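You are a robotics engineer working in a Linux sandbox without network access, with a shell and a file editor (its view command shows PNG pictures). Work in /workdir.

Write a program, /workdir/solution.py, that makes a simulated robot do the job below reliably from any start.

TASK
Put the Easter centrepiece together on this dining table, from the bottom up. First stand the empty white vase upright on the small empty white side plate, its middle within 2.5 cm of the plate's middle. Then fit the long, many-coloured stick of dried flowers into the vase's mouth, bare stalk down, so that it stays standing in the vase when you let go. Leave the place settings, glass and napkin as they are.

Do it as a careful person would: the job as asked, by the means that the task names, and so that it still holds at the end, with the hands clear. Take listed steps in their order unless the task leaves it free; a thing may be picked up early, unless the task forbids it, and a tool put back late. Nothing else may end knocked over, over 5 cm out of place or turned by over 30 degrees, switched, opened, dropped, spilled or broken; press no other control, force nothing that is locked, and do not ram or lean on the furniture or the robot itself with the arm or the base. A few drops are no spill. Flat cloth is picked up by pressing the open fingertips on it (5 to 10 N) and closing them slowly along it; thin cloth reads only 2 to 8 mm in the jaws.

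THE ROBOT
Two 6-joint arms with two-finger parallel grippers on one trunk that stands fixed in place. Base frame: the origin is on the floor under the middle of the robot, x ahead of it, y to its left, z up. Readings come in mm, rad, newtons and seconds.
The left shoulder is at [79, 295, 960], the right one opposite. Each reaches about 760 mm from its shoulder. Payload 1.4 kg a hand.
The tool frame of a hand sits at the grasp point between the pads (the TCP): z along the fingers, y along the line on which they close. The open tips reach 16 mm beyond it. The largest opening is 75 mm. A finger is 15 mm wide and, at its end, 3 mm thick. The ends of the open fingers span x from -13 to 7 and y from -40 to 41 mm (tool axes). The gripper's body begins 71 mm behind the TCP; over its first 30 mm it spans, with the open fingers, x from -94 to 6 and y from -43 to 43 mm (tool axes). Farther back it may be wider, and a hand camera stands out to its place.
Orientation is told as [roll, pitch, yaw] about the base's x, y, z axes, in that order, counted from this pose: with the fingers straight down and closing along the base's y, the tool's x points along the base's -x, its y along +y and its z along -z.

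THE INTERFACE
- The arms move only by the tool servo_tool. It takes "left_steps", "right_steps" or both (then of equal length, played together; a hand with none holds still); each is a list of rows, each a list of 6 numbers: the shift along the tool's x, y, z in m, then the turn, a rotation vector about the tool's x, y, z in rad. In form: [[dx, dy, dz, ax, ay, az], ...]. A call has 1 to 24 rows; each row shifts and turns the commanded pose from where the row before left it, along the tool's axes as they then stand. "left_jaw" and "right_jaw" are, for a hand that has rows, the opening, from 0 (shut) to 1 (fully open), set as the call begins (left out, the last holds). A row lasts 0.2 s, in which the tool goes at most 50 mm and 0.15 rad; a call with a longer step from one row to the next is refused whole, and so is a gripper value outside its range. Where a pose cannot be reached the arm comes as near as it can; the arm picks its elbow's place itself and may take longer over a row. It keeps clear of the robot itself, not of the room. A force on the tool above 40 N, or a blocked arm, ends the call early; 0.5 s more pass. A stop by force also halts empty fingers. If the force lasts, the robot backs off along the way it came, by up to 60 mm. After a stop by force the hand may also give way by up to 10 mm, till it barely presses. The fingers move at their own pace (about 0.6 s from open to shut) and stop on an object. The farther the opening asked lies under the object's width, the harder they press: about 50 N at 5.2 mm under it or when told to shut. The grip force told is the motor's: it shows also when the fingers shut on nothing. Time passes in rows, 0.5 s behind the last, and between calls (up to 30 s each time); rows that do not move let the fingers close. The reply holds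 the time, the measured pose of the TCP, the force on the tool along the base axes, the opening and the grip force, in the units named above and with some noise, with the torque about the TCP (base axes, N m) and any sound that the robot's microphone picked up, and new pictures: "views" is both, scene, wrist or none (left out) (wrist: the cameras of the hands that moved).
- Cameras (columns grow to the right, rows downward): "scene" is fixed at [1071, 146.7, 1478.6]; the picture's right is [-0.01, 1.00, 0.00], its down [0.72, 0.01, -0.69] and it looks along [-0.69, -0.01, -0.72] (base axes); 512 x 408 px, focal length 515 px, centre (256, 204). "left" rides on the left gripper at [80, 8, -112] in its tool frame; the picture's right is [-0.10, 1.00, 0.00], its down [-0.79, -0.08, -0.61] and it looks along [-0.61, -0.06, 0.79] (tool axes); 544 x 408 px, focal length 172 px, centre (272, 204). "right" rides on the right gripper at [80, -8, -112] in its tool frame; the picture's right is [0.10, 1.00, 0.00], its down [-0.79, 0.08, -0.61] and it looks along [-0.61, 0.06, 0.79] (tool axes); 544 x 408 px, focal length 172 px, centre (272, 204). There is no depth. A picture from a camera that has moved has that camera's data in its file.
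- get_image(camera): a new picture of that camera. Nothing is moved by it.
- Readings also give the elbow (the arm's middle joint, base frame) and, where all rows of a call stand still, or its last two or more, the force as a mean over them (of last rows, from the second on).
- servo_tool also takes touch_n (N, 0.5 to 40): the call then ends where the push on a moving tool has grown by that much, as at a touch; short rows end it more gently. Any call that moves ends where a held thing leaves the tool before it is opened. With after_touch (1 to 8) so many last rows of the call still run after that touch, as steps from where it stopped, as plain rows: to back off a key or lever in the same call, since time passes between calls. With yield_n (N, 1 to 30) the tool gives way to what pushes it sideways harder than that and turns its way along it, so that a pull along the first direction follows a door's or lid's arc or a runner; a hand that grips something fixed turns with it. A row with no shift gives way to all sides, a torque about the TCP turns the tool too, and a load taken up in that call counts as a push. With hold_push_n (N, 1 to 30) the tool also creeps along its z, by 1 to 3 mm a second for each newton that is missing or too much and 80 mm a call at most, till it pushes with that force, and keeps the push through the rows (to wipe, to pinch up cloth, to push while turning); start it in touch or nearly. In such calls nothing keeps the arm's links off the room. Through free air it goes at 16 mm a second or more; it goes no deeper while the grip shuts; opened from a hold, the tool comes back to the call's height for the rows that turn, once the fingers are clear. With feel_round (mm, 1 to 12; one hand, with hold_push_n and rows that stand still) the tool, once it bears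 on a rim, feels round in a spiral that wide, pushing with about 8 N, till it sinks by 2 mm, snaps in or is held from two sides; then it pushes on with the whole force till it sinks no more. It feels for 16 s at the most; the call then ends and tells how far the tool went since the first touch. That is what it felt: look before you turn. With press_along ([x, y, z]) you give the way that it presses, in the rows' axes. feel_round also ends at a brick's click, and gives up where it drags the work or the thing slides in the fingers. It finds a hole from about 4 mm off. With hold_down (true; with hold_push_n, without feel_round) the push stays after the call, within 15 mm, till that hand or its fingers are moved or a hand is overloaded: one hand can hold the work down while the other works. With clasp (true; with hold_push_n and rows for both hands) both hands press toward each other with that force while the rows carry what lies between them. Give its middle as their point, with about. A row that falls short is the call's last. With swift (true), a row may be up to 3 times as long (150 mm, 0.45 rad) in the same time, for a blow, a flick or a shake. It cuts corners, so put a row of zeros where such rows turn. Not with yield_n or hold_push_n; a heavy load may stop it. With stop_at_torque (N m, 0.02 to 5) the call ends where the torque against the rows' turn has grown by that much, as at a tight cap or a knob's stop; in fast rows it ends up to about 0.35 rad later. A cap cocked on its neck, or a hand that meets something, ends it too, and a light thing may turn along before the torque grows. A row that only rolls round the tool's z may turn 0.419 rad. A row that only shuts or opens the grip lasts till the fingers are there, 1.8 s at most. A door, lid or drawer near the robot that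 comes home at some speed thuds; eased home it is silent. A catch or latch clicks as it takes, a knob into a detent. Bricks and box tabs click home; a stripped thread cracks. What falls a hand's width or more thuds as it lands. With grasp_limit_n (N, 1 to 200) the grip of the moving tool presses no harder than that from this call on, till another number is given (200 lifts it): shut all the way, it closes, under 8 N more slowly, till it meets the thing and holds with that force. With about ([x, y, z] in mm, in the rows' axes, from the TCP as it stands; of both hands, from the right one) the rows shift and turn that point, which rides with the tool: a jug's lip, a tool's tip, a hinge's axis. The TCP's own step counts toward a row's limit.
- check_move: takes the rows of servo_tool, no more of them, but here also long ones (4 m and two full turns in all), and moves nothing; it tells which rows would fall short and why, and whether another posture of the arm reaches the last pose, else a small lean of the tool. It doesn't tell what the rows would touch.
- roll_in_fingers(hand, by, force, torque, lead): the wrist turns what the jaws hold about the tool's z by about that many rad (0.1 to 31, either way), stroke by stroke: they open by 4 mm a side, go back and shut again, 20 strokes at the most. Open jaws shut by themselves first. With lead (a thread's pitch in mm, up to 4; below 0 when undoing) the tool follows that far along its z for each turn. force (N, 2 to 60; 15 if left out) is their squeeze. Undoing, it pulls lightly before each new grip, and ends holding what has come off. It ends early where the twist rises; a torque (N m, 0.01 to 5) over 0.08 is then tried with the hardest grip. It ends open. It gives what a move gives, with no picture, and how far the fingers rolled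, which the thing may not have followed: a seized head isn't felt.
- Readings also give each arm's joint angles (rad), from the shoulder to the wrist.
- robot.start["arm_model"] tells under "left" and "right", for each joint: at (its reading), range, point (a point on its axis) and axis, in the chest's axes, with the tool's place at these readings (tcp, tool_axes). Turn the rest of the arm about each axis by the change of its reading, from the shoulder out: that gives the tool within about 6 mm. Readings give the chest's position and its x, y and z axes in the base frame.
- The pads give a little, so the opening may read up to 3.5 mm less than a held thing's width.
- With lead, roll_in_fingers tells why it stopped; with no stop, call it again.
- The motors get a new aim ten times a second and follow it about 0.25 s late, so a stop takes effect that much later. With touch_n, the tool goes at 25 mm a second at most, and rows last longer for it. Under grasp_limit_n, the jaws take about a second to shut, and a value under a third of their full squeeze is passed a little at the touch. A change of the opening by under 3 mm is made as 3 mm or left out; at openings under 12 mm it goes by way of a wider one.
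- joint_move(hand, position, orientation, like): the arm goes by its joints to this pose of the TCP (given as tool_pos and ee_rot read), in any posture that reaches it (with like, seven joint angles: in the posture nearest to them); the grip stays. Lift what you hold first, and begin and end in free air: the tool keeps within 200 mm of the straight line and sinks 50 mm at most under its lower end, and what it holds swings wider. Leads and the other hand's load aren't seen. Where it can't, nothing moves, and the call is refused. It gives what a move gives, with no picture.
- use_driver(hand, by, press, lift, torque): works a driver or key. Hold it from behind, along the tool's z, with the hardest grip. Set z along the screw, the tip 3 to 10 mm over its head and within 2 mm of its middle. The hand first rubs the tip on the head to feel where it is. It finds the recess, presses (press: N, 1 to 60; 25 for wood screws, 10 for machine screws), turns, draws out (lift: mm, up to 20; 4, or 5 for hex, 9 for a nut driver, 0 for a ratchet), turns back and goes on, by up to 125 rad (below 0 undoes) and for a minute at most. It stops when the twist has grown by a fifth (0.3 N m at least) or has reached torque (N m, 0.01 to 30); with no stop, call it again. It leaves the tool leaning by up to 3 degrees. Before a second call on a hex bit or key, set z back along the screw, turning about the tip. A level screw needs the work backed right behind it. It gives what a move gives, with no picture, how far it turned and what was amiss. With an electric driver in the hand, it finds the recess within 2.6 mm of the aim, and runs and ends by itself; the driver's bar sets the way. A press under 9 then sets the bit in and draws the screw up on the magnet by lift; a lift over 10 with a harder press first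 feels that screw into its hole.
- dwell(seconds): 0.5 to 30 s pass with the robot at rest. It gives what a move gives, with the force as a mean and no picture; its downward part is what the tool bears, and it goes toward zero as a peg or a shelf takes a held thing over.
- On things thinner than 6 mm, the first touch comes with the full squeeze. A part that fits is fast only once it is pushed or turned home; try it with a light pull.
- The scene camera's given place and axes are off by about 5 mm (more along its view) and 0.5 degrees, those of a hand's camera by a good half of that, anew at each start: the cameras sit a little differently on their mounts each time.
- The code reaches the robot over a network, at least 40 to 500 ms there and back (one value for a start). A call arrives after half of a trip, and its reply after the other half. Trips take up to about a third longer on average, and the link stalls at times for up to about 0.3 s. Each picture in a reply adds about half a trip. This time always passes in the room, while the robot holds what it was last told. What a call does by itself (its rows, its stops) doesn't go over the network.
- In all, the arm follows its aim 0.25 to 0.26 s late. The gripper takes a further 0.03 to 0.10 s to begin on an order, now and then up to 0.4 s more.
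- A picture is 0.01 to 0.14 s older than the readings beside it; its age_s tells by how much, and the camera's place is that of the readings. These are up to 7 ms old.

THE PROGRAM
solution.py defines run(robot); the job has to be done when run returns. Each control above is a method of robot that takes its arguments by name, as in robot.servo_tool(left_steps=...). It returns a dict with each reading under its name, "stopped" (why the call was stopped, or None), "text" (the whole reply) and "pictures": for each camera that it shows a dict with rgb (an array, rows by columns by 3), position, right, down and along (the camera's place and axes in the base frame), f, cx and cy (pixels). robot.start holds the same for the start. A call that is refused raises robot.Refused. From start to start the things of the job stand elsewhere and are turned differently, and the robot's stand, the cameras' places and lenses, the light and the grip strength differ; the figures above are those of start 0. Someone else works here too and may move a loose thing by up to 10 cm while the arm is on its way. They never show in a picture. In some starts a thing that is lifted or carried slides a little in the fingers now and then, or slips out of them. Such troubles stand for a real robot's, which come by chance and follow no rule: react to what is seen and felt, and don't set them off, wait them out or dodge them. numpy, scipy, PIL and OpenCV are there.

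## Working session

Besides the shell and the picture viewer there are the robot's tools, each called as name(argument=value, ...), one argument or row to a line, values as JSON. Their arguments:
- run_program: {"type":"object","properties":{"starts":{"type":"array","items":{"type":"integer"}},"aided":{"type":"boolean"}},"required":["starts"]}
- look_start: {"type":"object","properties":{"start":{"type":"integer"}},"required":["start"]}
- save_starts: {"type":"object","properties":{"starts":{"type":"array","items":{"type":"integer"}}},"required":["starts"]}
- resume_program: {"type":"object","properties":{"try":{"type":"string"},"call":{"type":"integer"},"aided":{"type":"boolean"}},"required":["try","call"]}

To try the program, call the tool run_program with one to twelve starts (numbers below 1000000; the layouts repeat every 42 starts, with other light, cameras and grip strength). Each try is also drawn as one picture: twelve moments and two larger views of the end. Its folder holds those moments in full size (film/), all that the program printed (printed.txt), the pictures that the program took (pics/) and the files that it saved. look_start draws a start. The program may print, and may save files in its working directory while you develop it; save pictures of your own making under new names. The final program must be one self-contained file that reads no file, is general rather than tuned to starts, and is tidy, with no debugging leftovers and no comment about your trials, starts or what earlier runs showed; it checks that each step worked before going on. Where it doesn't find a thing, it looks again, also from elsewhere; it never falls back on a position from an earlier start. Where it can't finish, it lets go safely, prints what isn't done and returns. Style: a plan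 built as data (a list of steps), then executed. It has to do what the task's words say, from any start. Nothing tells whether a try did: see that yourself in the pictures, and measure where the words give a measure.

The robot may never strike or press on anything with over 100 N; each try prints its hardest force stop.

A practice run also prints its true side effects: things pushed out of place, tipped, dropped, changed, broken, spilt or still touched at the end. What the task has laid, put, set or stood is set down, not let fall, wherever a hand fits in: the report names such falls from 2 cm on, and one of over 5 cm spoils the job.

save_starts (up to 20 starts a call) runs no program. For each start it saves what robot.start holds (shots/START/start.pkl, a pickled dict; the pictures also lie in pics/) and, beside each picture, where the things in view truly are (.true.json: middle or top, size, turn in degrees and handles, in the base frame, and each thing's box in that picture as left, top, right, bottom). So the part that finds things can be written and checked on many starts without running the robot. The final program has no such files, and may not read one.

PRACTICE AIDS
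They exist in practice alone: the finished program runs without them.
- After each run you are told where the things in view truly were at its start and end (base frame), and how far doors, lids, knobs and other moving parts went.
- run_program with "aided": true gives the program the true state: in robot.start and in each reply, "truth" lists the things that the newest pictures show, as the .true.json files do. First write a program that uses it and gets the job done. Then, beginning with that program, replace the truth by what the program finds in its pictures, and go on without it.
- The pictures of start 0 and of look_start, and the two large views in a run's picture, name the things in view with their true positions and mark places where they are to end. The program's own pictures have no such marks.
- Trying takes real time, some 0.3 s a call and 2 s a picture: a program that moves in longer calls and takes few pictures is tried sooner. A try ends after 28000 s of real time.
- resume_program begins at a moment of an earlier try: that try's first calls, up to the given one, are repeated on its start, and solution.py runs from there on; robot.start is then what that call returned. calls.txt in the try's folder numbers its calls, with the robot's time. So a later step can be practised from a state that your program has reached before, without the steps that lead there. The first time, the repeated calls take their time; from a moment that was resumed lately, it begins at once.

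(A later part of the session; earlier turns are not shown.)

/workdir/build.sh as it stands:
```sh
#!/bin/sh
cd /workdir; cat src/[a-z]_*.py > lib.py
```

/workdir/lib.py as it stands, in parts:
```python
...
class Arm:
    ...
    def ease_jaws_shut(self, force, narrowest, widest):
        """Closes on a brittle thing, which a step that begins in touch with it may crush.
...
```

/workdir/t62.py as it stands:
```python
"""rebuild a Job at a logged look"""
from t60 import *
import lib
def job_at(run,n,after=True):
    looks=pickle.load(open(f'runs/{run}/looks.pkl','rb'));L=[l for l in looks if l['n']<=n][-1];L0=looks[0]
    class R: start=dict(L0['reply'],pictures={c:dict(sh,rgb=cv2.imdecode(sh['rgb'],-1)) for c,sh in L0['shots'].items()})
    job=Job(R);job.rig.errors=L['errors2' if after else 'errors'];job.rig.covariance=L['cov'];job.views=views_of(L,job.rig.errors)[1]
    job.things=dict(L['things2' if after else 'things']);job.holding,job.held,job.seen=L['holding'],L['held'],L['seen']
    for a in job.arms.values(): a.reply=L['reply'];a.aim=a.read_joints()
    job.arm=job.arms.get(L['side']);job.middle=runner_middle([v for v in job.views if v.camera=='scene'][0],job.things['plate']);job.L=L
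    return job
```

```bash
cd /workdir && grep -n "ratings" solution.py | head; cat final.py; cat src/e_motion.py; ls runs | tail -5; ls runs/133* | head -30
```

```text
530:    def ratings(x, blur):
537:    likeliest = seeds[ratings(seeds, 5)[[view.camera for view in views].index(side)].argmax()]
540:    x, _ = best_of(lambda x, blur: ratings(x, blur).mean(0) - 0.006 * np.log1p((x / spread) ** 2).sum(1),
542:    return moved(x), x[6:], ratings(x[None], 1)
1462:        held, offset, ratings = self.locate_held(name)
1463:        if ratings.max() < 0.6 * KINDS[name].least:
import re,glob
parts=[open(f).read().strip('\n') for f in sorted(glob.glob('/workdir/src/[a-z]_*.py'))]
s='\n\n\n'.join(parts)+'\n'
s=''.join(l for l in s.splitlines(True) if not re.match(r'\s*(self\.ratings|self\.last|locate_napkin\.last|locate_held\.last) = ',l))
open('/workdir/solution.py','w').write(s)
print(len(s.splitlines()),'lines; longest',max(map(len,s.splitlines())))


# -------------------------------------------------------------------- motion

FULL_OPENING, FULL_GRIP = 75.0, 200
JAW_STEP, STEP_ORDERS = 3, (1.95, 2.1, 2.3, 2.6)  # the jaws' least step, and the smallest orders that may bring it about
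LIGHT_TOUCH, FULL_TOUCH = 0.25, 0.65  # N on the fingers
JOINT_FRICTION = np.radians([0.18, 0.7, 0.42, 0.55, 0.3, 0.3])
JOINT_STIFFNESS = np.array([80.0, 80.0, 40.0, 10.0, 10.0, 10.0])
FAST, STEADY, SLOW = 35, 18, 8  # mm a row
STILL = [0.0] * 6


class Arm:
    """One arm, moved by its true joint angles.

    The commands lead these by the joints' friction, by the sag under a load
    and by a trim that the readings give.
    """

    def __init__(self, robot, side, rig):
        self.robot, self.side, self.rig = robot, side, rig
        self.reply, self.opening, self.ordered = robot.start, FULL_OPENING, None
        self.weight, self.load_point, self.lead = 0.0, np.zeros(3), np.zeros(6)
        self.command, self.aim, self.trim = self.read_pose(), self.read_joints(), np.zeros(6)
        self.trail = []
        self.lens = View(side, robot.start["pictures"][side], self.aim)
        rig.find_mount(self.lens, self.read("width"))
        self.mount = Eye((self.lens.eye.position[0] - self.command.position) @ self.command.rotation,
                         self.lens.eye.axes[0] @ self.command.rotation)

    def read(self, name):
        return self.reply[f"{self.side}_{name}"]

    def read_pose(self):
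        return Pose(np.array(self.read("tool_pos"), float),
                    Rotation.from_euler("xyz", self.read("ee_rot")).as_matrix() @ FINGERS_DOWN)

    def read_joints(self):
        return inverse(BASES[self.side], self.read_pose())

    @property
    def base(self):
        return BASES[self.side] + self.rig.errors_of(self.side)[ARM_SHIFT]

    @property
    def misreading(self):
        return self.rig.errors_of(self.side)[JOINTS]

    @property
    def joints(self):
        return self.read_joints() + self.misreading

    @property
    def pose(self):
        return forward(self.base, self.joints)

    @property
    def goal(self):
        """The pose that the tool was last sent to."""
        return forward(self.base, self.aim + self.misreading)

    def margin(self, joints):
        """How far these angles are from the limits, both as they truly are and as they would be read."""
        return np.minimum(joint_margin(joints), joint_margin(joints - self.misreading))

    def solve(self, pose):
        return inverse(self.base, pose)

    def sag(self, joints):
        pose = forward(self.base, joints + np.vstack([np.zeros(6), 1e-3 * np.eye(6)]))
        heights = (pose.position + pose.rotation @ self.load_point)[:, 2]
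        return self.weight * (heights[1:] - heights[0]) / JOINT_STIFFNESS

    def rows_to(self, aim, pace):
        self.lead = np.clip(self.lead + 2 * (aim - self.aim), -JOINT_FRICTION, JOINT_FRICTION)
        self.trim, self.aim = np.where(self.trim * (aim - self.aim) < 0, 0, self.trim), aim
        goal = forward(BASES[self.side], within_limits(aim + self.lead + self.trim + self.sag(aim)))
        shift, twist = goal.position - self.command.position, rotvec_of(self.command.rotation.T @ goal.rotation)
        count = int(np.ceil(max(length(shift) / pace, 250 * length(twist) / pace, 1e-6)))
        rows = [[*map(float, (self.command.rotation @ spin(twist * k / count)).T @ shift / count / 1000),
                 *map(float, twist / count)] for k in range(count)]
        self.command = goal
        return rows

    def note(self, reply):
        """Takes in a reply; gives why the call ended early, if it did. The commands then go on from where the tool is."""
        self.reply = reply
        if reply["stopped"] or "out of reach" in reply["text"]:
            self.command, self.aim, self.trim = self.read_pose(), self.read_joints(), np.zeros(6)
            return reply["stopped"] or "the arm fell short"
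        return None

    def send(self, rows, **options):
        for k in range(0, len(rows), 24):
            jaw = {f"{self.side}_jaw": self.opening / FULL_OPENING} if self.opening != self.ordered else {}
            reason = self.note(self.robot.servo_tool(**{f"{self.side}_steps": rows[k:k + 24]}, **jaw, **options))
            self.ordered = self.opening
            if reason:
                raise (Slip if "left the tool" in reason else Setback)(reason)

    def follow(self, path, pace=FAST):
        aims = [joints - self.misreading for joints in path]
        self.trail += aims
        self.send([row for aim in aims for row in self.rows_to(aim, pace)])

    def retrace(self):
        """Goes back to where the trail began, from as far along it as the hand has come."""
        come = np.argmin(length(np.array(self.trail) - self.aim))
        self.follow([aim + self.misreading for aim in self.trail[come::-1]], STEADY)

    def line(self, goal):
        """Joint angles along the straight way from the present aim to a pose."""
        start = self.goal
        shift, twist = goal.position - start.position, rotvec_of(goal.rotation @ start.rotation.T)
        t = np.linspace(0, 1, 2 + int(max(length(shift), 250 * length(twist)) / 7.5))[1:, None]
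        return self.solve(Pose(start.position + t * shift, spin(t * twist) @ start.rotation))

    def move(self, goal, pace=STEADY):
        path = self.line(goal)
        if length(forward(self.base, within_limits(path[-1])).position - goal.position) > 8:
            raise Setback("the pose is out of reach")
        self.follow(path[::-1][::pace // SLOW][::-1], pace)

    def move_towards(self, goal, pace=STEADY):
        """Goes as far along the straight way as the joints allow."""
        path = self.line(goal)
        path = path[np.minimum.accumulate(self.margin(path)) >= min(0, self.margin(self.joints))]
        self.follow(path[::-1][::pace // SLOW][::-1], pace)

    def miss(self):
        """From where the tool should be to where it is."""
        return self.read_pose().position - forward(BASES[self.side], self.aim).position

    def settle(self):
        """Trims the commands until the tool is where it should be."""
        for _ in range(2):
            if length(self.miss()) < 3:
                break
            self.trim = np.clip(self.trim + self.aim - self.read_joints(), -0.05, 0.05)
            self.send(self.rows_to(self.aim, SLOW))

    def bear(self, weight, point):
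        """Takes up or gives off a load without moving the aim."""
        self.weight, self.load_point, self.trim = weight, point, np.zeros(6)
        self.send(self.rows_to(self.aim, SLOW))

    def await_jaws(self):
        for _ in range(6):
            width = self.read("width")
            self.send([STILL])
            if abs(self.read("width") - width) < 0.35:
                break

    def open_jaws(self, opening):
        self.opening = opening
        self.send([STILL] * 4)
        self.await_jaws()
        self.send([STILL], grasp_limit_n=FULL_GRIP)

    def shut_jaws(self, force):
        self.opening = 0.0
        self.send([STILL] * 6, grasp_limit_n=force)
        self.await_jaws()

    def squeeze(self):
        """The mean force on the fingers."""
        forces = [self.read("finger_force")]
        while len(forces) < (4 if max(forces) > LIGHT_TOUCH else 2):
            with suppress(Slip):
                self.send([STILL])
            forces.append(self.read("finger_force"))
        return np.mean(forces)

    def step_jaws(self, *changes):
        for change in changes:
            self.opening = self.read("width") + change
            with suppress(Slip):
                self.send([STILL])

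    def ease_jaws_shut(self, force, narrowest, widest):
        """Closes on a brittle thing, which a step that begins in touch with it may crush.

        So the jaws make their least step from free air, each time from a little nearer, until they press enough.
        """
        self.step_jaws(widest - self.read("width"))
        for _ in range(widest - narrowest):
            start = self.read("width")
            for order in STEP_ORDERS:
                if self.read("width") > start - 1:
                    self.step_jaws(-order)
            squeeze = self.squeeze()
            if squeeze > force or self.read("width") <= narrowest:
                return
            self.step_jaws(2 * JAW_STEP - (1 if squeeze > LIGHT_TOUCH else 2), -JAW_STEP)
            if self.read("finger_force") > FULL_TOUCH:
                self.step_jaws(JAW_STEP + 1, -JAW_STEP)
                force *= 0.85
133_start251
134_start179
134_start246
134_start250
134_start251
runs/133_start199:
calls.txt
film
film.png
pics
printed.txt
solution.py

runs/133_start241:
calls.txt
film
film.png
pics
printed.txt
solution.py

runs/133_start242:
calls.txt
film
film.png
pics
printed.txt
solution.py

runs/133_start243:
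calls.txt
film
film.png
pics
printed.txt
```

```bash
cd /workdir && cat dev.py | head -150; cat t72.py; cat gl.py
```

```text
"""dev wrapper: logs against truth when aided"""
import sys,pickle,time;sys.path.insert(0,'/workdir')
import lib
from lib import *
from devvis import things_of
LOG=[];f0=lambda v:np.round(np.asarray(v,float)).astype(int).tolist()
out=open('dev.txt','w')
def say(*a):
    print(*a,file=out);out.flush()
class Spy:
    def __init__(s,r): s.r=r;s.start=r.start;s.Refused=r.Refused;s.n=0;s.last=r.start
    def servo_tool(s,**k):
        rep=s.r.servo_tool(**k);s.n+=1;s.last=rep
        LOG.append((s.n,{a:b for a,b in k.items()},{a:b for a,b in rep.items() if a not in('pictures',)}))
        return rep
def hook(name,after):
    f=getattr(Job,name)
    def g(job,*a,**k):
        t0=time.process_time();r=f(job,*a,**k);after(job,name,time.process_time()-t0);return r
    g.__name__=name;setattr(Job,name,g)
    for goal in PLAN:
        goal.steps[:]=[g if s is f else s for s in goal.steps]
def tr(job): return job.robot.last.get('truth') or []
def one(job,n):
    l=[t for t in tr(job) if t['name']==n and 'centre' in t];return l[0] if l else None
def centre(n,t): return t.foot+60*t.axis if n=='vase' else t.tip+179*t.along if n=='stick' else t+8*UP
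NAMES={'vase':'vase','plate':'side plate','stick':'dried flower palm'}
def head(job): return f"#{job.robot.n} t={job.robot.last['clock']:.0f}"
def looked(job,name,dt):
    o=[]
    for n in sorted(job.seen):
        t=one(job,NAMES[n]);c=centre(n,job.things[n]);o.append(f"{n} {max(job.ratings[n]):.2f} {f0(c)}"+(f" err {f0(c-t['centre'])}" if t else '')+(f" tilt {np.degrees(np.arccos(job.things[n].axis[2])):.0f}/{t and t['tilt']}" if n=='vase' and c[2]>821 else ''))
    say(head(job),f'look {dt:.1f}s',' | '.join(o),'MISSING '+str({k:[round(x,2) for x in v] for k,v in job.ratings.items() if k not in job.seen}) if set(job.ratings)-job.seen else '')
    say('      ',[(a,b,round(float(np.linalg.norm(c)),1)) for a,b,c in getattr(job.rig,'last',[])],'L',np.round(np.degrees(job.rig.errors_of('left')[:6]),1).tolist(),f0(job.rig.errors_of('left')[6:9]))
def heldf(job,name,dt):
    n=job.holding;th=carried(job.arm.pose,job.held);t=one(job,NAMES[n]);c=centre(n,th)
    say('       HELD',*locate_held.last,('depth %.0f'%(120+job.held[0]@job.held[1]) if n=='vase' else 's %.0f'%-(job.held[0]@job.held[1])),'w',job.arm.read('width'),'tilt %.0f'%np.degrees(np.arccos(th[1][2])),f0(c),(f"err {f0(c-t['centre'])} {t.get('tilt')} {t.get('foot_top_z')}" if t else ''))
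def stepped(job,name,dt):
    a=job.arm
    say(head(job),name,f'{dt:.1f}s',*((a.side,'tcp',f0(a.pose.position),'miss',f0(a.miss()),'q',np.round(a.joints,2).tolist(),'w',a.read('width'),'g',a.read('finger_force'),'F',a.read('contact_force')) if a else ()))
    if name=='straddle': say('       hold',f0(job.held[0]),np.round(job.held[1],2).tolist(),'tilt %.0f'%np.degrees(np.arccos(-a.pose.rotation[2,2])))
def surveyed(job,name,dt):
    t=one(job,'folded daffodil napkin');b,r,o=getattr(locate_napkin,'last',(np.zeros(3),0,[]));say(head(job),'survey',f0(b[:2]),f0(np.degrees(b[2])),round(r,2),np.round(o,2),t and t['centre'],[f0(a.pose.position) for a in job.arms.values()])
import copy
LOOKS=[]
_look=Job.look
def look(job):
    before=dict(n=job.robot.n+1,errors=job.rig.errors.copy(),cov=job.rig.covariance.copy(),things=dict(job.things),seen=set(job.seen),holding=job.holding,held=job.held,side=job.arm and job.arm.side,calibrated=set(job.calibrated))
    _look(job)
    rep=job.robot.last
    before.update(reply={k:v for k,v in rep.items() if k!='pictures'},shots={c:{k:(cv2.imencode('.png',np.asarray(v))[1] if k=='rgb' else v) for k,v in sh.items()} for c,sh in rep['pictures'].items()},errors2=job.rig.errors.copy(),things2=dict(job.things))
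    LOOKS.append(before)
Job.look=look
hook('look',looked);hook('check_hold',heldf);hook('survey',surveyed)
for n in ('straddle','take_hold','grip_stick','release','back_out','lift_vase','carry_vase','lift_stick','raise_stick_over_vase','drag_stick'): hook(n,stepped)
_init=Setback.__init__
def init(s,*a): _init(s,*a);say('   SETBACK',*a)
Setback.__init__=init
def run(robot):
    try: lib.run(Spy(robot))
    finally: pickle.dump(LOG,open('log.pkl','wb'));pickle.dump(LOOKS,open('looks.pkl','wb'))
from t62 import *
job=job_at('134_start179',45);stick=job.things['stick'];room=job.room(job.arms['left'],stick=None);print(stick,job.way_inward())
for slide in (0,-30,-60,30):
    st=slid(stick,slide);grips,aw=stick_grips(st,np.array([222.]));pose=grip_pose(grips,st)
    gaps=room.pose_gap([*approach_poses(pose),hovering(pose,STICK_LIFT)],STICK_OPENING);print('slide',slide,pose.position[0].round())
    for r in sorted(set(np.abs(grips.roll).round(3)))[:4]:
        m=np.flatnonzero(np.abs(np.abs(grips.roll)-r)<.01);m=m[np.argsort(-(np.minimum(gaps,ROOMY)-aw)[m])[:3]]
        print('   roll',round(np.degrees(r)),[(int(grips.way[k]),round(np.degrees(grips.lean[k])),round(gaps[k]),round(aw[k])) for k in m])
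import pickle,sys,glob,re
for run in [d for a in sys.argv[1:] for d in sorted(glob.glob(f'runs/{a}*'))]:
    L=pickle.load(open(f'{run}/log.pkl','rb'))
    for m in re.finditer(r'#(\d+) t=\d+ grip_stick \S+ (\w+)',open(f'{run}/dev.txt').read()):
        n0,s=int(m[1]),m[2];o=[]
        for n,k,r in L[n0-2:]:
            if n>n0 and s+'_jaw' in k: break
            w=r[s+'_width'];o.append((f"{w}/" if not o or w!=w0 else '')+f"{r[s+'_finger_force']}"+('!' if r['stopped'] else '')+('L' if 'views' in k else ''));w0=w
        print(run[5:],n0,*o)
```

```bash
cd /workdir && cat runs/133_start246/printed.txt; wc -l runs/133_start246/calls.txt; cut -c1-200 runs/133_start246/calls.txt | sed -n 1,12p; for d in runs/126* runs/131* runs/133*; do echo $d $(wc -l < $d/calls.txt) $(grep -c Setback $d/printed.txt); done; python3 gl.py 134
```

```text
Setback: the fingers have too little hold on the stick
197 runs/133_start246/calls.txt
1 1.2 s servo_tool
2 10.4 s servo_tool
3 16.3 s servo_tool
4 17.4 s servo_tool
5 28.0 s servo_tool
6 29.1 s servo_tool
7 34.5 s servo_tool
8 35.6 s servo_tool
9 40.2 s servo_tool
10 42.1 s servo_tool
11 44.5 s servo_tool
12 45.6 s servo_tool
runs/126_start168 118 0
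runs/126_start170 124 0
runs/126_start177 129 0
runs/126_start178 126 0
runs/126_start179 292 2
runs/126_start180 137 0
runs/126_start181 133 0
runs/126_start182 122 0
runs/126_start183 121 0
runs/126_start184 125 0
runs/126_start185 122 0
runs/126_start186 123 0
runs/131_start187 113 0
runs/131_start188 127 0
runs/131_start189 114 0
runs/131_start190 124 0
runs/131_start191 123 1
runs/131_start192 125 0
runs/131_start193 144 1
runs/131_start194 124 0
runs/131_start195 130 0
runs/131_start196 134 0
runs/131_start197 118 0
runs/131_start198 133 0
runs/133_start199 152 2
runs/133_start241 134 0
runs/133_start242 135 0
runs/133_start243 138 1
runs/133_start244 118 0
runs/133_start245 152 3
runs/133_start246 197 1
runs/133_start247 121 0
runs/133_start248 133 1
runs/133_start249 118 0
runs/133_start250 197 1
runs/133_start251 177 2
134_start179 84 27.0/1.3 1.4 26.9/0.4 0.7 0.7 1.5 0.9 0.4 0.3 0.7 0.9 0.8 0.4 0.2 0.7 26.7/0.5
134_start179 160 25.3/1.5 1.8 2.1 2.0 2.9 2.3 2.1 2.0 2.2 1.8 1.8 1.6 1.7 2.4 2.4 2.0 2.0 2.7 2.2L 2.0 2.1 2.1 2.2 1.9 1.7L 1.6 2.2 1.9 1.7 1.6 1.8L 2.2 1.6 1.8 2.0
134_start246 86 27.7/1.7 1.8 1.7 1.8 1.5 1.3 1.4 1.5 2.0 1.2 1.7 1.8 1.9 1.8 1.6 0.7 1.5 2.3 2.0L 1.6 1.3 1.6 2.0 2.0 1.6L 1.7 1.8 1.2 2.0 1.7 2.1L 1.7 0.9 1.5 27.4/0.8
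134_start250 85 27.6/1.4 1.6 27.3/0.6 0.9 0.2 0.4 0.8 0.2 0.6 0.8 1.0 0.2
134_start250 143 26.8/2.0 1.8 1.8 2.5 1.8 2.0 2.2 1.5 2.3 1.9 2.5 2.4 2.2 2.1 1.5 1.9 1.6 1.9 1.9L 2.1 2.0 2.0 1.7 1.3 1.5L 1.5 1.2 1.2 1.4 0.8 0.9L 1.3 1.2 1.1 0.8
134_start251 105 27.4/1.6 1.8 1.5 1.1 1.8 1.3 1.1 1.6 1.8 2.1 1.2 1.4 1.8 1.6 1.6 1.8 2.0 1.9 1.7L 2.0 1.8 1.3 1.6 0.8 1.1L 1.4 1.5 1.9 1.6 1.4 1.2L 1.3 2.3 1.8 1.1
```

```bash
cd /workdir && awk '{printf "%s:%s ", $1,$2}' runs/133_start246/calls.txt; echo; ls runs/133_start246/pics | grep scene.png | tr '\n' ' '; ls runs/133_start246/film; cat runs/134_start250/dev.txt | grep -v "^       \[" | cut -c1-220 | tail -50
```

```text
1:1.2 2:10.4 3:16.3 4:17.4 5:28.0 6:29.1 7:34.5 8:35.6 9:40.2 10:42.1 11:44.5 12:45.6 13:47.5 14:49.7 15:50.8 16:64.3 17:66.0 18:67.3 19:68.3 20:72.3 21:73.4 22:74.8 23:77.1 24:78.7 25:80.7 26:81.8 27:82.9 28:84.8 29:86.5 30:87.5 31:97.2 32:98.6 33:109.9 34:111.0 35:116.7 36:117.8 37:122.8 38:124.6 39:126.1 40:131.8 41:134.8 42:136.5 43:138.2 44:139.9 45:140.9 46:151.2 47:152.5 48:163.0 49:164.1 50:169.8 51:170.9 52:175.9 53:178.0 54:180.1 55:182.0 56:183.1 57:184.3 58:185.9 59:187.0 60:188.5 61:189.6 62:191.2 63:192.2 64:193.7 65:194.8 66:195.8 67:196.9 68:198.0 69:199.0 70:200.2 71:201.8 72:203.0 73:204.1 74:205.2 75:206.2 76:207.5 77:208.6 78:210.2 79:211.2 80:212.3 81:213.4 82:214.8 83:215.9 84:216.9 85:218.0 86:219.1 87:220.1 88:221.2 89:222.2 90:223.3 91:227.4 92:228.5 93:230.3 94:231.4 95:232.5 96:234.1 97:235.8 98:236.8 99:246.7 100:248.1 101:258.6 102:259.7 103:265.4 104:266.5 105:271.7 106:273.8 107:275.7 108:277.6 109:278.6 110:279.9 111:281.4 112:282.4 113:283.5 114:285.0 115:286.1 116:287.2 117:288.8 118:289.9 119:291.4 120:292.6 121:293.7 122:294.7 123:296.0 124:297.1 125:298.1 126:299.1 127:300.2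 128:301.3 129:302.4 130:304.0 131:305.0 132:306.1 133:307.2 134:308.2 135:309.3 136:310.8 137:312.4 138:313.5 139:314.6 140:315.6 141:316.7 142:318.2 143:320.0 144:321.0 145:322.6 146:323.7 147:325.2 148:326.3 149:327.4 150:328.5 151:329.8 152:330.8 153:332.4 154:333.4 155:334.6 156:335.6 157:337.1 158:338.2 159:339.3 160:340.4 161:341.6 162:342.7 163:343.8 164:344.8 165:346.1 166:347.2 167:348.2 168:349.2 169:350.5 170:351.6 171:352.7 172:353.7 173:354.8 174:358.2 175:359.3 176:360.4 177:367.5 178:372.4 179:373.4 180:376.8 181:377.9 182:379.0 183:380.8 184:385.3 185:386.4 186:389.8 187:390.9 188:392.0 189:395.5 190:397.4 191:398.4 192:399.5 193:401.8 194:402.8 195:412.2 196:415.0 197:416.0 
000_scene.png 001_scene.png 006_scene.png 009_scene.png 012_scene.png 021_scene.png 026_scene.png 040_scene.png 043_scene.png 046_scene.png 048_scene.png 060_scene.png 063_scene.png 066_scene.png 068_scene.png 111_scene.png 120_scene.png 122_scene.png 124_scene.png 126_scene.png 200_scene.png 206_scene.png 212_scene.png 221_scene.png 224_scene.png 00_0s.png
01_29s.png
02_47s.png
03_85s.png
04_110s.png
05_141s.png
06_164s.png
07_223s.png
08_260s.png
09_349s.png
10_386s.png
11_417s.png
#8 t=32 look 2.7s plate 0.89 [557, -64, 768] err [-2, 0, 0] | stick 0.78 [498, 12, 776] err [-2, 0, 0] | vase 0.66 [716, 165, 820] err [0, -1, 0] 
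#10 t=37 straddle 0.0s left tcp [713, 118, 864] miss [0, 0, 1] q [-0.28, 1.15, 0.83, 0.17, -0.06, -0.04] w 52.0 g 0.1 F [4.2, -0.9, -0.1]
       hold [93, 45, 45] [-0.84, 0.0, -0.54] tilt 57
#12 t=40 take_hold 0.0s left tcp [714, 120, 864] miss [1, 2, 1] q [-0.27, 1.15, 0.83, 0.17, -0.05, -0.04] w 13.0 g 57.1 F [0.8, 0.8, 1.8]
#15 t=44 look 1.5s plate 0.89 [557, -64, 768] err [-2, 0, 0] | stick 0.78 [498, 12, 776] err [-2, 0, 0] 
       HELD [0.64 0.51 0.27] [ 0.01 -0.   -0.  ] [-4. -2.  7.  0.  0. -4.] depth 17 w 13.0 tilt 2 [704, 167, 843] err [1, -1, -1] 2 [781.0, 907.0]
#15 t=44 lift_vase 1.7s left tcp [696, 125, 886] miss [-5, 2, -12] q [-0.27, 1.03, 0.92, 0.23, -0.06, -0.04] w 13.0 g 56.9 F [4.4, -1.4, -5.8]
#19 t=60 look 1.3s plate 0.67 [558, -65, 768] err [-1, -1, 0] | stick 0.73 [498, 12, 776] err [-2, 0, 0] 
       HELD [0.57 0.39 0.24] [-0.    0.    0.01] [-1.  0. -0.  3. -1. -1.] depth 18 w 13.0 tilt 1 [560, -64, 860] err [-1, 0, 0] 1 [799.0, 921.0]
#19 t=60 carry_vase 7.3s left tcp [549, -107, 901] miss [0, 0, -1] q [-0.78, 0.93, 1.06, 0.2, 0.34, 0.22] w 13.0 g 57.0 F [-2.5, 4.0, -3.1]
#25 t=70 release 0.0s left tcp [547, -108, 867] miss [1, -1, 4] q [-0.78, 0.95, 1.18, 0.04, 0.34, 0.23] w 52.0 g 0.2 F [-0.2, 0.5, 0.6]
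#28 t=74 look 2.5s plate 0.65 [558, -66, 768] err [-1, -1, 0] | stick 0.72 [499, 12, 776] err [-1, 0, 0] | vase 0.78 [560, -67, 824] err [-1, 0, 0] tilt 0/0 
#30 t=82 look 2.8s plate 0.65 [558, -67, 768] err [-1, -2, 0] | stick 0.71 [499, 11, 776] err [-1, -1, 0] | vase 0.81 [560, -67, 824] err [-1, 0, 0] tilt 0/0 
#30 t=82 survey [468, 23] 135 0.46 [0.27] [444.0, 45.0, 837.0] [[412, 279, 926], [436, -305, 930]]
#32 t=93 look 2.6s plate 0.63 [558, -67, 768] err [-1, -2, 0] | stick 0.72 [499, 11, 776] err [-1, -1, 0] | vase 0.70 [560, -68, 825] err [-1, -1, 1] tilt 1/0 
#34 t=98 look 2.8s plate 0.64 [558, -67, 768] err [-1, -2, 0] | stick 0.71 [499, 10, 776] err [-1, -2, 0] | vase 0.82 [560, -67, 825] err [-1, 0, 1] tilt 1/0 
#42 t=117 drag_stick 6.1s left tcp [658, 200, 895] miss [-2, 0, -2] q [-0.18, 1.06, 0.67, 0.87, 0.21, 0.98] w 13.0 g 0.1 F [-4.8, 0.5, -3.3]
#43 t=117 look 2.3s plate 0.69 [558, -66, 768] err [-1, -1, 0] | stick 0.68 [665, 167, 776] err [0, -2, 0] | vase 0.80 [561, -67, 824] err [0, 0, 0] tilt 0/0 
#45 t=126 look 2.7s plate 0.69 [558, -67, 768] err [-1, -2, 0] | stick 0.71 [664, 166, 776] err [-1, -3, 0] | vase 0.79 [560, -67, 824] err [-1, 0, 0] tilt 0/0 
#45 t=126 survey [468, 23] 135 0.46 [0.27] [444.0, 45.0, 837.0] [[410, 282, 1004], [436, -305, 930]]
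#47 t=136 look 2.5s plate 0.69 [558, -67, 768] err [-1, -2, 0] | stick 0.70 [663, 166, 776] err [-2, -3, 0] | vase 0.83 [560, -67, 824] err [-1, 0, 0] tilt 0/0 
#49 t=140 look 2.6s plate 0.69 [558, -67, 768] err [-1, -2, 0] | stick 0.70 [664, 166, 776] err [-1, -3, 0] | vase 0.82 [560, -67, 825] err [-1, 0, 1] tilt 1/0 
#54 t=150 straddle 0.0s left tcp [641, 148, 783] miss [-1, -1, -3] q [-0.33, 1.12, 1.02, 0.62, 0.01, -1.98] w 48.1 g 0.0 F [-6.9, 2.9, 2.5]
       hold [202, 0, 46] [-0.98, 0.0, -0.17] tilt 22
#85 t=179 take_hold 0.0s left tcp [640, 147, 782] miss [-1, -1, -4] q [-0.33, 1.12, 1.02, 0.63, 0.01, -1.98] w 27.6 g 1.6 F [1.0, 0.7, -0.1]
#85 t=179 grip_stick 0.0s left tcp [640, 147, 782] miss [-1, -1, -4] q [-0.33, 1.12, 1.02, 0.63, 0.01, -1.98] w 27.6 g 1.6 F [1.0, 0.7, -0.1]
   SETBACK the fingers have too little hold on the stick
#100 t=194 back_out 0.0s left tcp [624, 152, 878] miss [-3, 0, -2] q [-0.34, 0.92, 1.01, 0.84, 0.01, -1.98] w 52.5 g 0.1 F [-5.3, 2.3, -2.5]
#101 t=194 look 3.1s plate 0.69 [558, -67, 768] err [-1, -2, 0] | stick 0.73 [665, 168, 776] err [-1, -3, 0] | vase 0.79 [560, -67, 825] err [-1, 0, 1] tilt 1/0 
#103 t=204 look 3.1s plate 0.69 [558, -67, 768] err [-1, -2, 0] | stick 0.73 [665, 168, 776] err [-1, -3, 0] | vase 0.79 [560, -67, 824] err [-1, 0, 0] tilt 0/0 
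#103 t=204 survey [468, 23] 135 0.46 [0.27] [444.0, 45.0, 837.0] [[447, 305, 1030], [436, -305, 930]]
#105 t=214 look 2.4s plate 0.69 [558, -67, 768] err [-1, -2, 0] | stick 0.72 [664, 168, 776] err [-2, -3, 0] | vase 0.78 [560, -67, 824] err [-1, 0, 0] tilt 0/0 
#107 t=219 look 2.9s plate 0.68 [558, -67, 768] err [-1, -2, 0] | stick 0.72 [664, 167, 776] err [-2, -4, 0] | vase 0.81 [560, -67, 824] err [-1, 0, 0] tilt 0/0 
#111 t=227 straddle 0.0s left tcp [631, 138, 787] miss [0, 0, 1] q [-0.35, 1.08, 1.07, 0.6, 0.02, -1.96] w 48.1 g 0.0 F [-0.2, -1.3, 1.5]
       hold [219, 0, 49] [-0.98, 0.0, -0.17] tilt 23
   SETBACK stopped in row 1 (left hand): the held thing left the tool; the commanded pose is now the measured one
#143 t=256 take_hold 0.0s left tcp [631, 137, 784] miss [0, 0, 0] q [-0.35, 1.08, 1.08, 0.59, 0.02, -1.96] w 26.8 g 1.8 F [0.0, -0.4, 0.5]
#143 t=256 grip_stick 0.0s left tcp [631, 137, 784] miss [0, 0, 0] q [-0.35, 1.08, 1.08, 0.59, 0.02, -1.96] w 26.8 g 1.8 F [0.0, -0.4, 0.5]
#160 t=270 look 1.1s plate 0.68 [558, -67, 768] err [-1, -2, 0] | vase 0.79 [560, -67, 824] err [-1, 0, 0] tilt 0/0 
       HELD [0.66 0.23 0.54] [0. 0. 0.] [ 1. -0.  0. -1.  2. -1.] s 225 w 26.8 tilt 90 [663, 175, 874] err [-1, -1, -2] 2 [859.0, 892.0]
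#163 t=274 lift_stick 1.5s left tcp [629, 145, 884] miss [-3, 2, -4] q [-0.34, 0.98, 0.85, 0.93, 0.02, -1.97] w 26.8 g 2.0 F [0.1, -0.5, -0.9]
#166 t=285 look 1.1s plate 0.69 [558, -67, 768] err [-1, -2, 0] | vase 0.80 [559, -68, 825] err [-2, -1, 1] tilt 1/0 
       HELD [0.88 0.13 0.36] [ 0.   -0.01  0.01] [ 9. -0.  2. -1.  1. -2.] s 234 w 26.8 tilt 11 [587, -52, 1091] err [0, -1, 3] 96 [908.0, 1268.0]
#169 t=288 raise_stick_over_vase 2.3s left tcp [590, -35, 1144] miss [0, 1, 1] q [-0.4, 0.74, 0.78, 0.26, -0.68, 0.08] w 26.8 g 1.2 F [-3.7, 1.8, -0.7]
#172 t=295 look 1.1s plate 0.69 [558, -67, 768] err [-1, -2, 0] | vase 0.75 [559, -67, 825] err [-2, 0, 1] tilt 1/0 
       HELD [0.77 0.35 0.32] [ 0. -0.  0.] [-0. -0.  1. -1. -0.  0.] s 234 w 26.8 tilt 18 [589, -49, 1002] err [0, 0, 2] 98 [823.0, 1177.0]
#179 t=304 release 0.0s left tcp [615, -19, 979] miss [-1, 1, -1] q [-0.32, 0.9, 1.17, -0.27, -0.8, 0.33] w 74.9 g 0.1 F [0.0, -0.3, 2.0]
#181 t=307 look 2.2s plate 0.71 [558, -67, 768] err [-1, -2, 0] | stick 0.60 [609, -43, 925] err [-1, 1, 0] | vase 0.72 [560, -67, 824] err [-1, 0, 0] tilt 0/0 
#184 t=318 look 2.6s plate 0.69 [558, -66, 768] err [-1, -1, 0] | stick 0.59 [608, -44, 925] err [-2, 0, 0] | vase 0.73 [560, -67, 824] err [-1, 0, 0] tilt 0/0 
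#184 t=318 survey [468, 23] 135 0.46 [0.27] [444.0, 45.0, 837.0] [[588, 235, 980], [414, -268, 933]]
```

View /workdir/runs/133_start246/film.png

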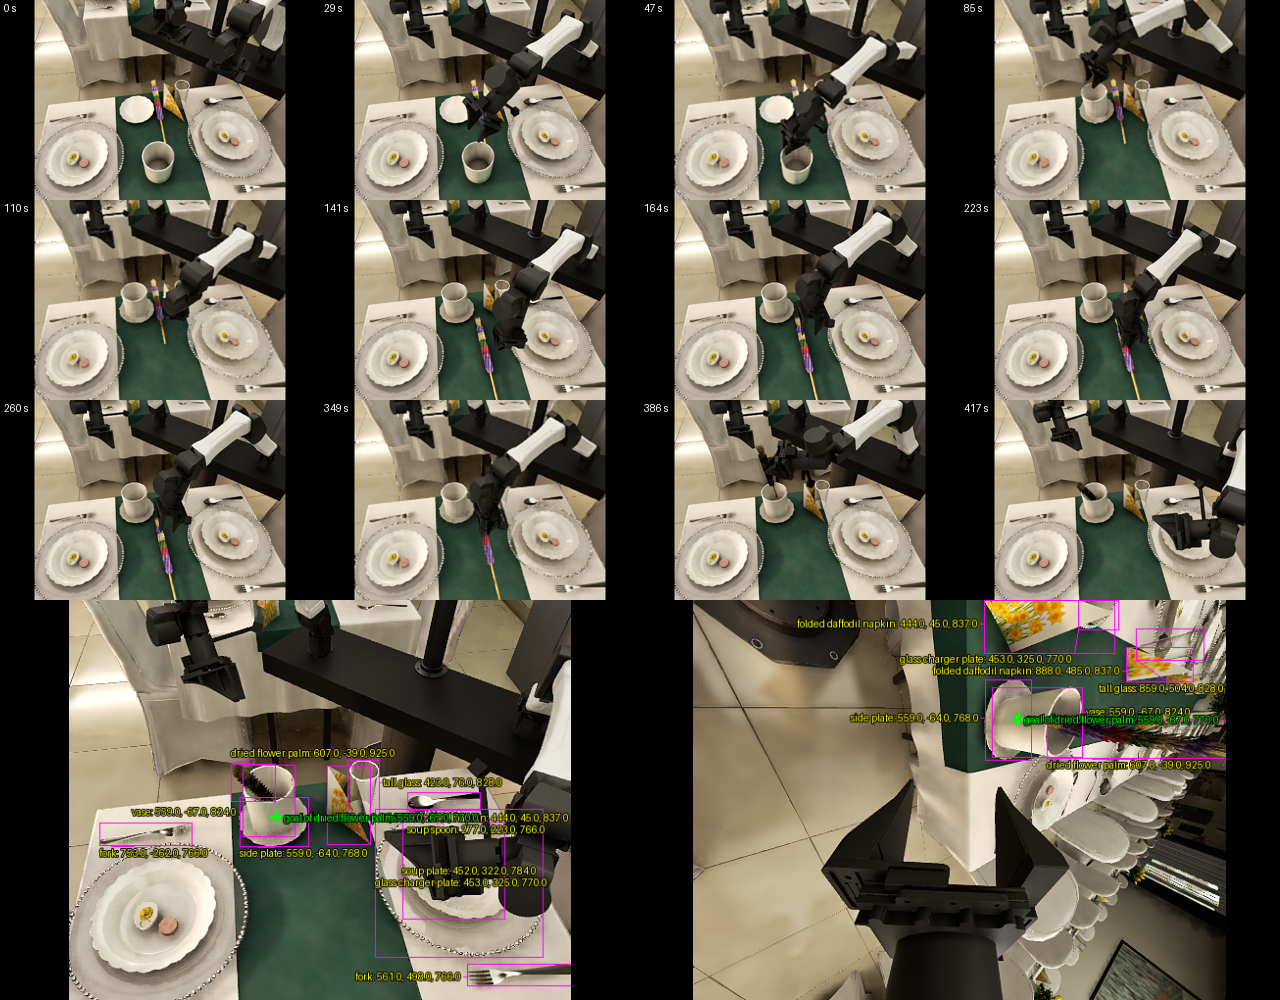

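```bash
cd /workdir && cat dev_ease.py; echo ------; cat dev_res2.py; echo ------; cat probe4.py; echo -----; cat rp2.py | head -40
```

```text
import sys;sys.path.insert(0,'/workdir')
exec(open('/workdir/dev.py').read())
def series(job,n=24,force=1.3):
    job.grip,job.arm=job.with_least_leeway(lambda:job.best_pick(job.things["stick"]),"stick")
    job.reach_for_stick();arm=job.arm;base=arm.goal;along=job.things['stick'].along
    rng=np.random.default_rng(0);log=[]
    def order(d):
        c=arm.reply['clock'];stop=False
        if d is not None: arm.opening=arm.read('width')+d
        try: arm.send([STILL])
        except Slip: stop=True
        tr.append((d,arm.read('width'),arm.read('finger_force'),stop,arm.reply['clock']-c,arm.read('tool_pos')[2]));return arm.read('finger_force')
    def step():
        w=arm.read('width')
        for by in (-1.95,-2.1,-2.3,-2.6):
            f=order(by)
            if arm.read('width')<w-1: break
        return f
    for k in range(n):
        tr=[]
        if k%6==0:
            if k:
                order(48-arm.read('width'));pose=Pose(base.position+rng.uniform(-12,12)*along,base.rotation)
                with suppress(Setback): arm.move_towards(raised(pose,10),SLOW);arm.move_towards(pose,SLOW)
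            order(36-arm.read('width'))
        else: order(int(rng.integers(4,6)))
        for j in range(14):
            f=step()
            if f>0.2: f=np.mean([f]+[order(None) for _ in range(2 if f>0.6 else 1)])
            if f>force or arm.read('width')<19: break
            order(4 if f<0.25 else 5);order(-3)
        log.append((f,tr));pickle.dump(log,open('series.pkl','wb'))
        if arm.read('width')<19: break
    order(20)
    raise DeadEnd('done')
PLAN[1].steps[1]=series
------
import sys;sys.path.insert(0,'/workdir')
exec(open('/workdir/dev.py').read())
RUN,PIC,TRIES=open('/workdir/res2.txt').read().split()
_i=Job.__init__
def i2(s,r):
    _i(s,r);L=[l for l in pickle.load(open(f'/workdir/runs/{RUN}/looks.pkl','rb')) if l['reply']['clock']==int(PIC)][0]
    s.rig.errors,s.rig.covariance=L['errors2'].copy(),L['cov'].copy();s.things=dict(L['things2']);s.calibrated=set(L['calibrated']);s.overviews=[None]*6
    s.rig.postures={k:a.read_joints() for k,a in s.arms.items()}
Job.__init__=i2
lib.ATTEMPTS=int(TRIES)
_run=run
def run(robot):
    robot.start=robot.servo_tool(left_steps=[STILL],right_steps=[STILL],views='both');_run(robot)
------
import numpy as np
S=[[0.]*6]
def run(robot):
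    out=open('dent.txt','w');r=robot.start
    def order(d=None,lim=None):
        nonlocal r
        k={}
        if d is not None: k['left_jaw']=(r['left_width']+d)/75
        if lim: k['grasp_limit_n']=lim
        r=robot.servo_tool(left_steps=S,**k);return f"{r['left_width']}/{r['left_finger_force']}"
    for d in (-1.95,None,4,-3,-1.95,None,4,-3,-1.95,None,None,None,5): order(d)
    o=[]
    for k in range(70):
        a=order(-3);b=order(-1.95,2);f=r['left_finger_force'];w=r['left_width'];c=order();f=(f+r['left_finger_force'])/2
        o.append(f"{a}>{b},"+(c+'*' if abs(r['left_width']-w)>0.25 else str(r['left_finger_force'])))
        if r['left_width']<20: break
        order(5 if f<1.5 else 6,200)
    print(*o,file=out);out.flush();order(15)
-----
"""replay an unaided run's pictures with ideal tracking: rp2.py RUN LASTPIC [lost:PIC] [fail:PIC]"""
import sys,glob,os,pickle,json,cv2,re
sys.path.insert(0,'/workdir')
RUN=os.path.abspath('runs/'+sys.argv[1]);n=int(re.search(r'start(\d+)',RUN)[1]);last=int(sys.argv[2]);ev=sys.argv[3:]
start=pickle.load(open(f'shots/{n}/start.pkl','rb'))
ids=sorted(f[-13:-10] for f in glob.glob(RUN+'/pics/*_scene.png'))
os.makedirs('/tmp/rp',exist_ok=True);os.chdir('/tmp/rp')
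import dev,lib
from lib import *
class End(BaseException): pass
def pics(i):
    o={}
    for c in start['pictures']:
        j=json.load(open(f'{RUN}/pics/{i}_{c}.json'));j['rgb']=cv2.imread(f'{RUN}/pics/{i}_{c}.png')[...,::-1].copy();o[c]=j
    return o
def rp(r,s): return Pose(np.array(r[s+'_tool_pos'],float),Rotation.from_euler('xyz',r[s+'_ee_rot']).as_matrix()@FINGERS_DOWN)
def ax(p): return np.array([p['right'],p['down'],p['along']],float)
M={s:((np.array(start['pictures'][s]['position'])-rp(start,s).position)@rp(start,s).rotation,ax(start['pictures'][s])@rp(start,s).rotation) for s in BASES}
def setp(r,s,P): r[s+'_tool_pos']=P.position;r[s+'_ee_rot']=Rotation.from_matrix(P.rotation@FINGERS_DOWN).as_euler('xyz')
class R:
    Refused=KeyError
    def __init__(s): s.state=dict(start);s.start=s.servo_tool(views='both')
    def servo_tool(s,**k):
        r=s.state=dict(s.state)
        if k.get('views'):
            i=ids.pop(0);s.i=r['clock']=int(i)
            if s.i>last: raise End
            r['pictures']=pics(i)
            for a in BASES:
                p=r['pictures'][a];Rm=Rotation.from_matrix(ax(p).T@M[a][1]).as_matrix();setp(r,a,Pose(np.array(p['position'])-Rm@M[a][0],Rm))
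        return r
rob=R()
def send(a,rows,**o):
    r=rob.state=dict(rob.state);setp(r,a.side,forward(BASES[a.side],a.aim));r[a.side+'_width']=a.opening or 12.5;a.reply=r
Arm.send=send
def ease(a,*x): a.opening=29.3;a.send([])
Arm.ease_jaws_shut=ease;Arm.squeeze=lambda a:2.5
Job.has=lambda j,name:f'lost:{rob.i}' not in ev
_st=Job.straddle
def st(j,name,pose):
```

```bash
cd /workdir && cat > probe5.py <<'EOF'
import sys;sys.path.insert(0,'/workdir')
from lib import *
class A(Arm):
    def __init__(s,robot):
        s.robot,s.side=robot,'left';s.reply=robot.start;s.opening=s.ordered=48.0;s.o=[]
    def note(s,reply):
        s.reply=reply
        s.o.append(f"[{s.opening:.1f}]{reply['left_width']}/{reply['left_finger_force']}z{reply['left_tool_pos'][2]:.0f}"+('!' if reply['stopped'] else ''))
        return reply['stopped']
def run(robot):
    a=A(robot);print(robot.start['clock'],robot.start['left_width'],robot.start['left_tool_pos'])
    a.ease_jaws_shut(1.5,15,37)
    print(*a.o)
EOF
sh build.sh; cp probe5.py solution.py
```

```text
(no output)
```

resume_program(
  try="133_start246",
  call=109,
)

```text
start 246: the program ran to its end; ended at 314 s after 29 calls; force stops 0; side effects: easter palm is still touched; picture: runs/135_start246/film.png
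truly, at the start (base frame, mm): vase middle [723.0, 175.0, 820.0], turned -137.0 degrees; side plate middle [559.0, -64.0, 768.0], turned 135.0 degrees; dried flower palm middle [500.0, 12.0, 775.0], turned -135.0 degrees; vase top [723.0, 175.0, 766.0], turned -137.0 degrees; soup spoon middle [277.0, 223.0, 766.0], turned -42.0 degrees; tall glass middle [423.0, 76.0, 828.0], turned 135.0 degrees; soup plate middle [452.0, 322.0, 784.0], turned 126.0 degrees; boiled egg half middle [466.0, 309.0, 777.0], turned 39.0 degrees; folded daffodil napkin middle [444.0, 45.0, 837.0], turned -133.0 degrees; glass charger plate middle [453.0, 325.0, 770.0], turned -154.0 degrees; sausage slice middle [457.0, 353.0, 773.0], turned 135.0 degrees; fork middle [561.0, 498.0, 766.0], turned -48.0 degrees
truly, at the end (base frame, mm): vase middle [559.0, -67.0, 824.0], turned -152.0 degrees; side plate middle [559.0, -64.0, 768.0], turned 135.0 degrees; dried flower palm middle [670.0, 170.0, 776.0], turned -133.0 degrees; folded daffodil napkin middle [444.0, 45.0, 837.0], turned -133.0 degrees; tall glass middle [423.0, 76.0, 828.0], turned 135.0 degrees; boiled egg half middle [466.0, 309.0, 777.0], turned 39.0 degrees; soup plate middle [452.0, 322.0, 784.0], turned 126.0 degrees; glass charger plate middle [453.0, 325.0, 770.0], turned -154.0 degrees; sausage slice middle [457.0, 353.0, 773.0], turned 135.0 degrees; sausage slice middle [865.0, -57.0, 773.0], turned 135.0 degrees; glass charger plate middle [863.0, -85.0, 770.0], turned 118.0 degrees; soup plate middle [864.0, -84.0, 784.0], turned -70.0 degrees; boiled egg half middle [877.0, -100.0, 777.0], turned 43.0 degrees; soup spoon middle [277.0, 223.0, 766.0], turned -42.0 degrees; fork middle [561.0, 498.0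, 766.0], turned -48.0 degrees; fork middle [753.0, -262.0, 766.0], turned 137.0 degrees
278.6 47.9 [633.4, 125.2, 793.6]
[37.0]36.9/0.1z793 [34.9]33.8/0.1z793 [34.9]33.8/0.0z793 [37.8]38.0/0.0z793 [35.0]35.0/0.0z793 [33.0]31.9/0.0z793 [33.0]31.9/0.0z793 [35.9]36.1/0.2z793 [33.1]33.1/0.0z793 [31.2]30.0/0.3z793 [31.2]30.0/0.3z793 [31.2]30.0/0.4z793 [31.2]30.0/0.1z793 [35.0]35.0/0.2z793 [32.0]31.9/0.0z793 [29.9]29.3/0.1z793 [29.9]29.3/0.0z793 [33.3]33.1/0.1z793 [30.1]30.0/0.0z793 [28.1]27.4/1.1z793 [28.1]27.4/1.2z793 [28.1]27.4/1.5z793 [28.1]27.4/1.3z793 [32.4]32.3/0.1z793 [29.3]29.6/0.4z793 [27.7]27.0/2.0z793 [27.7]27.0/2.1z793 [27.7]27.0/2.3z793 [27.7]27.0/2.2z793
```

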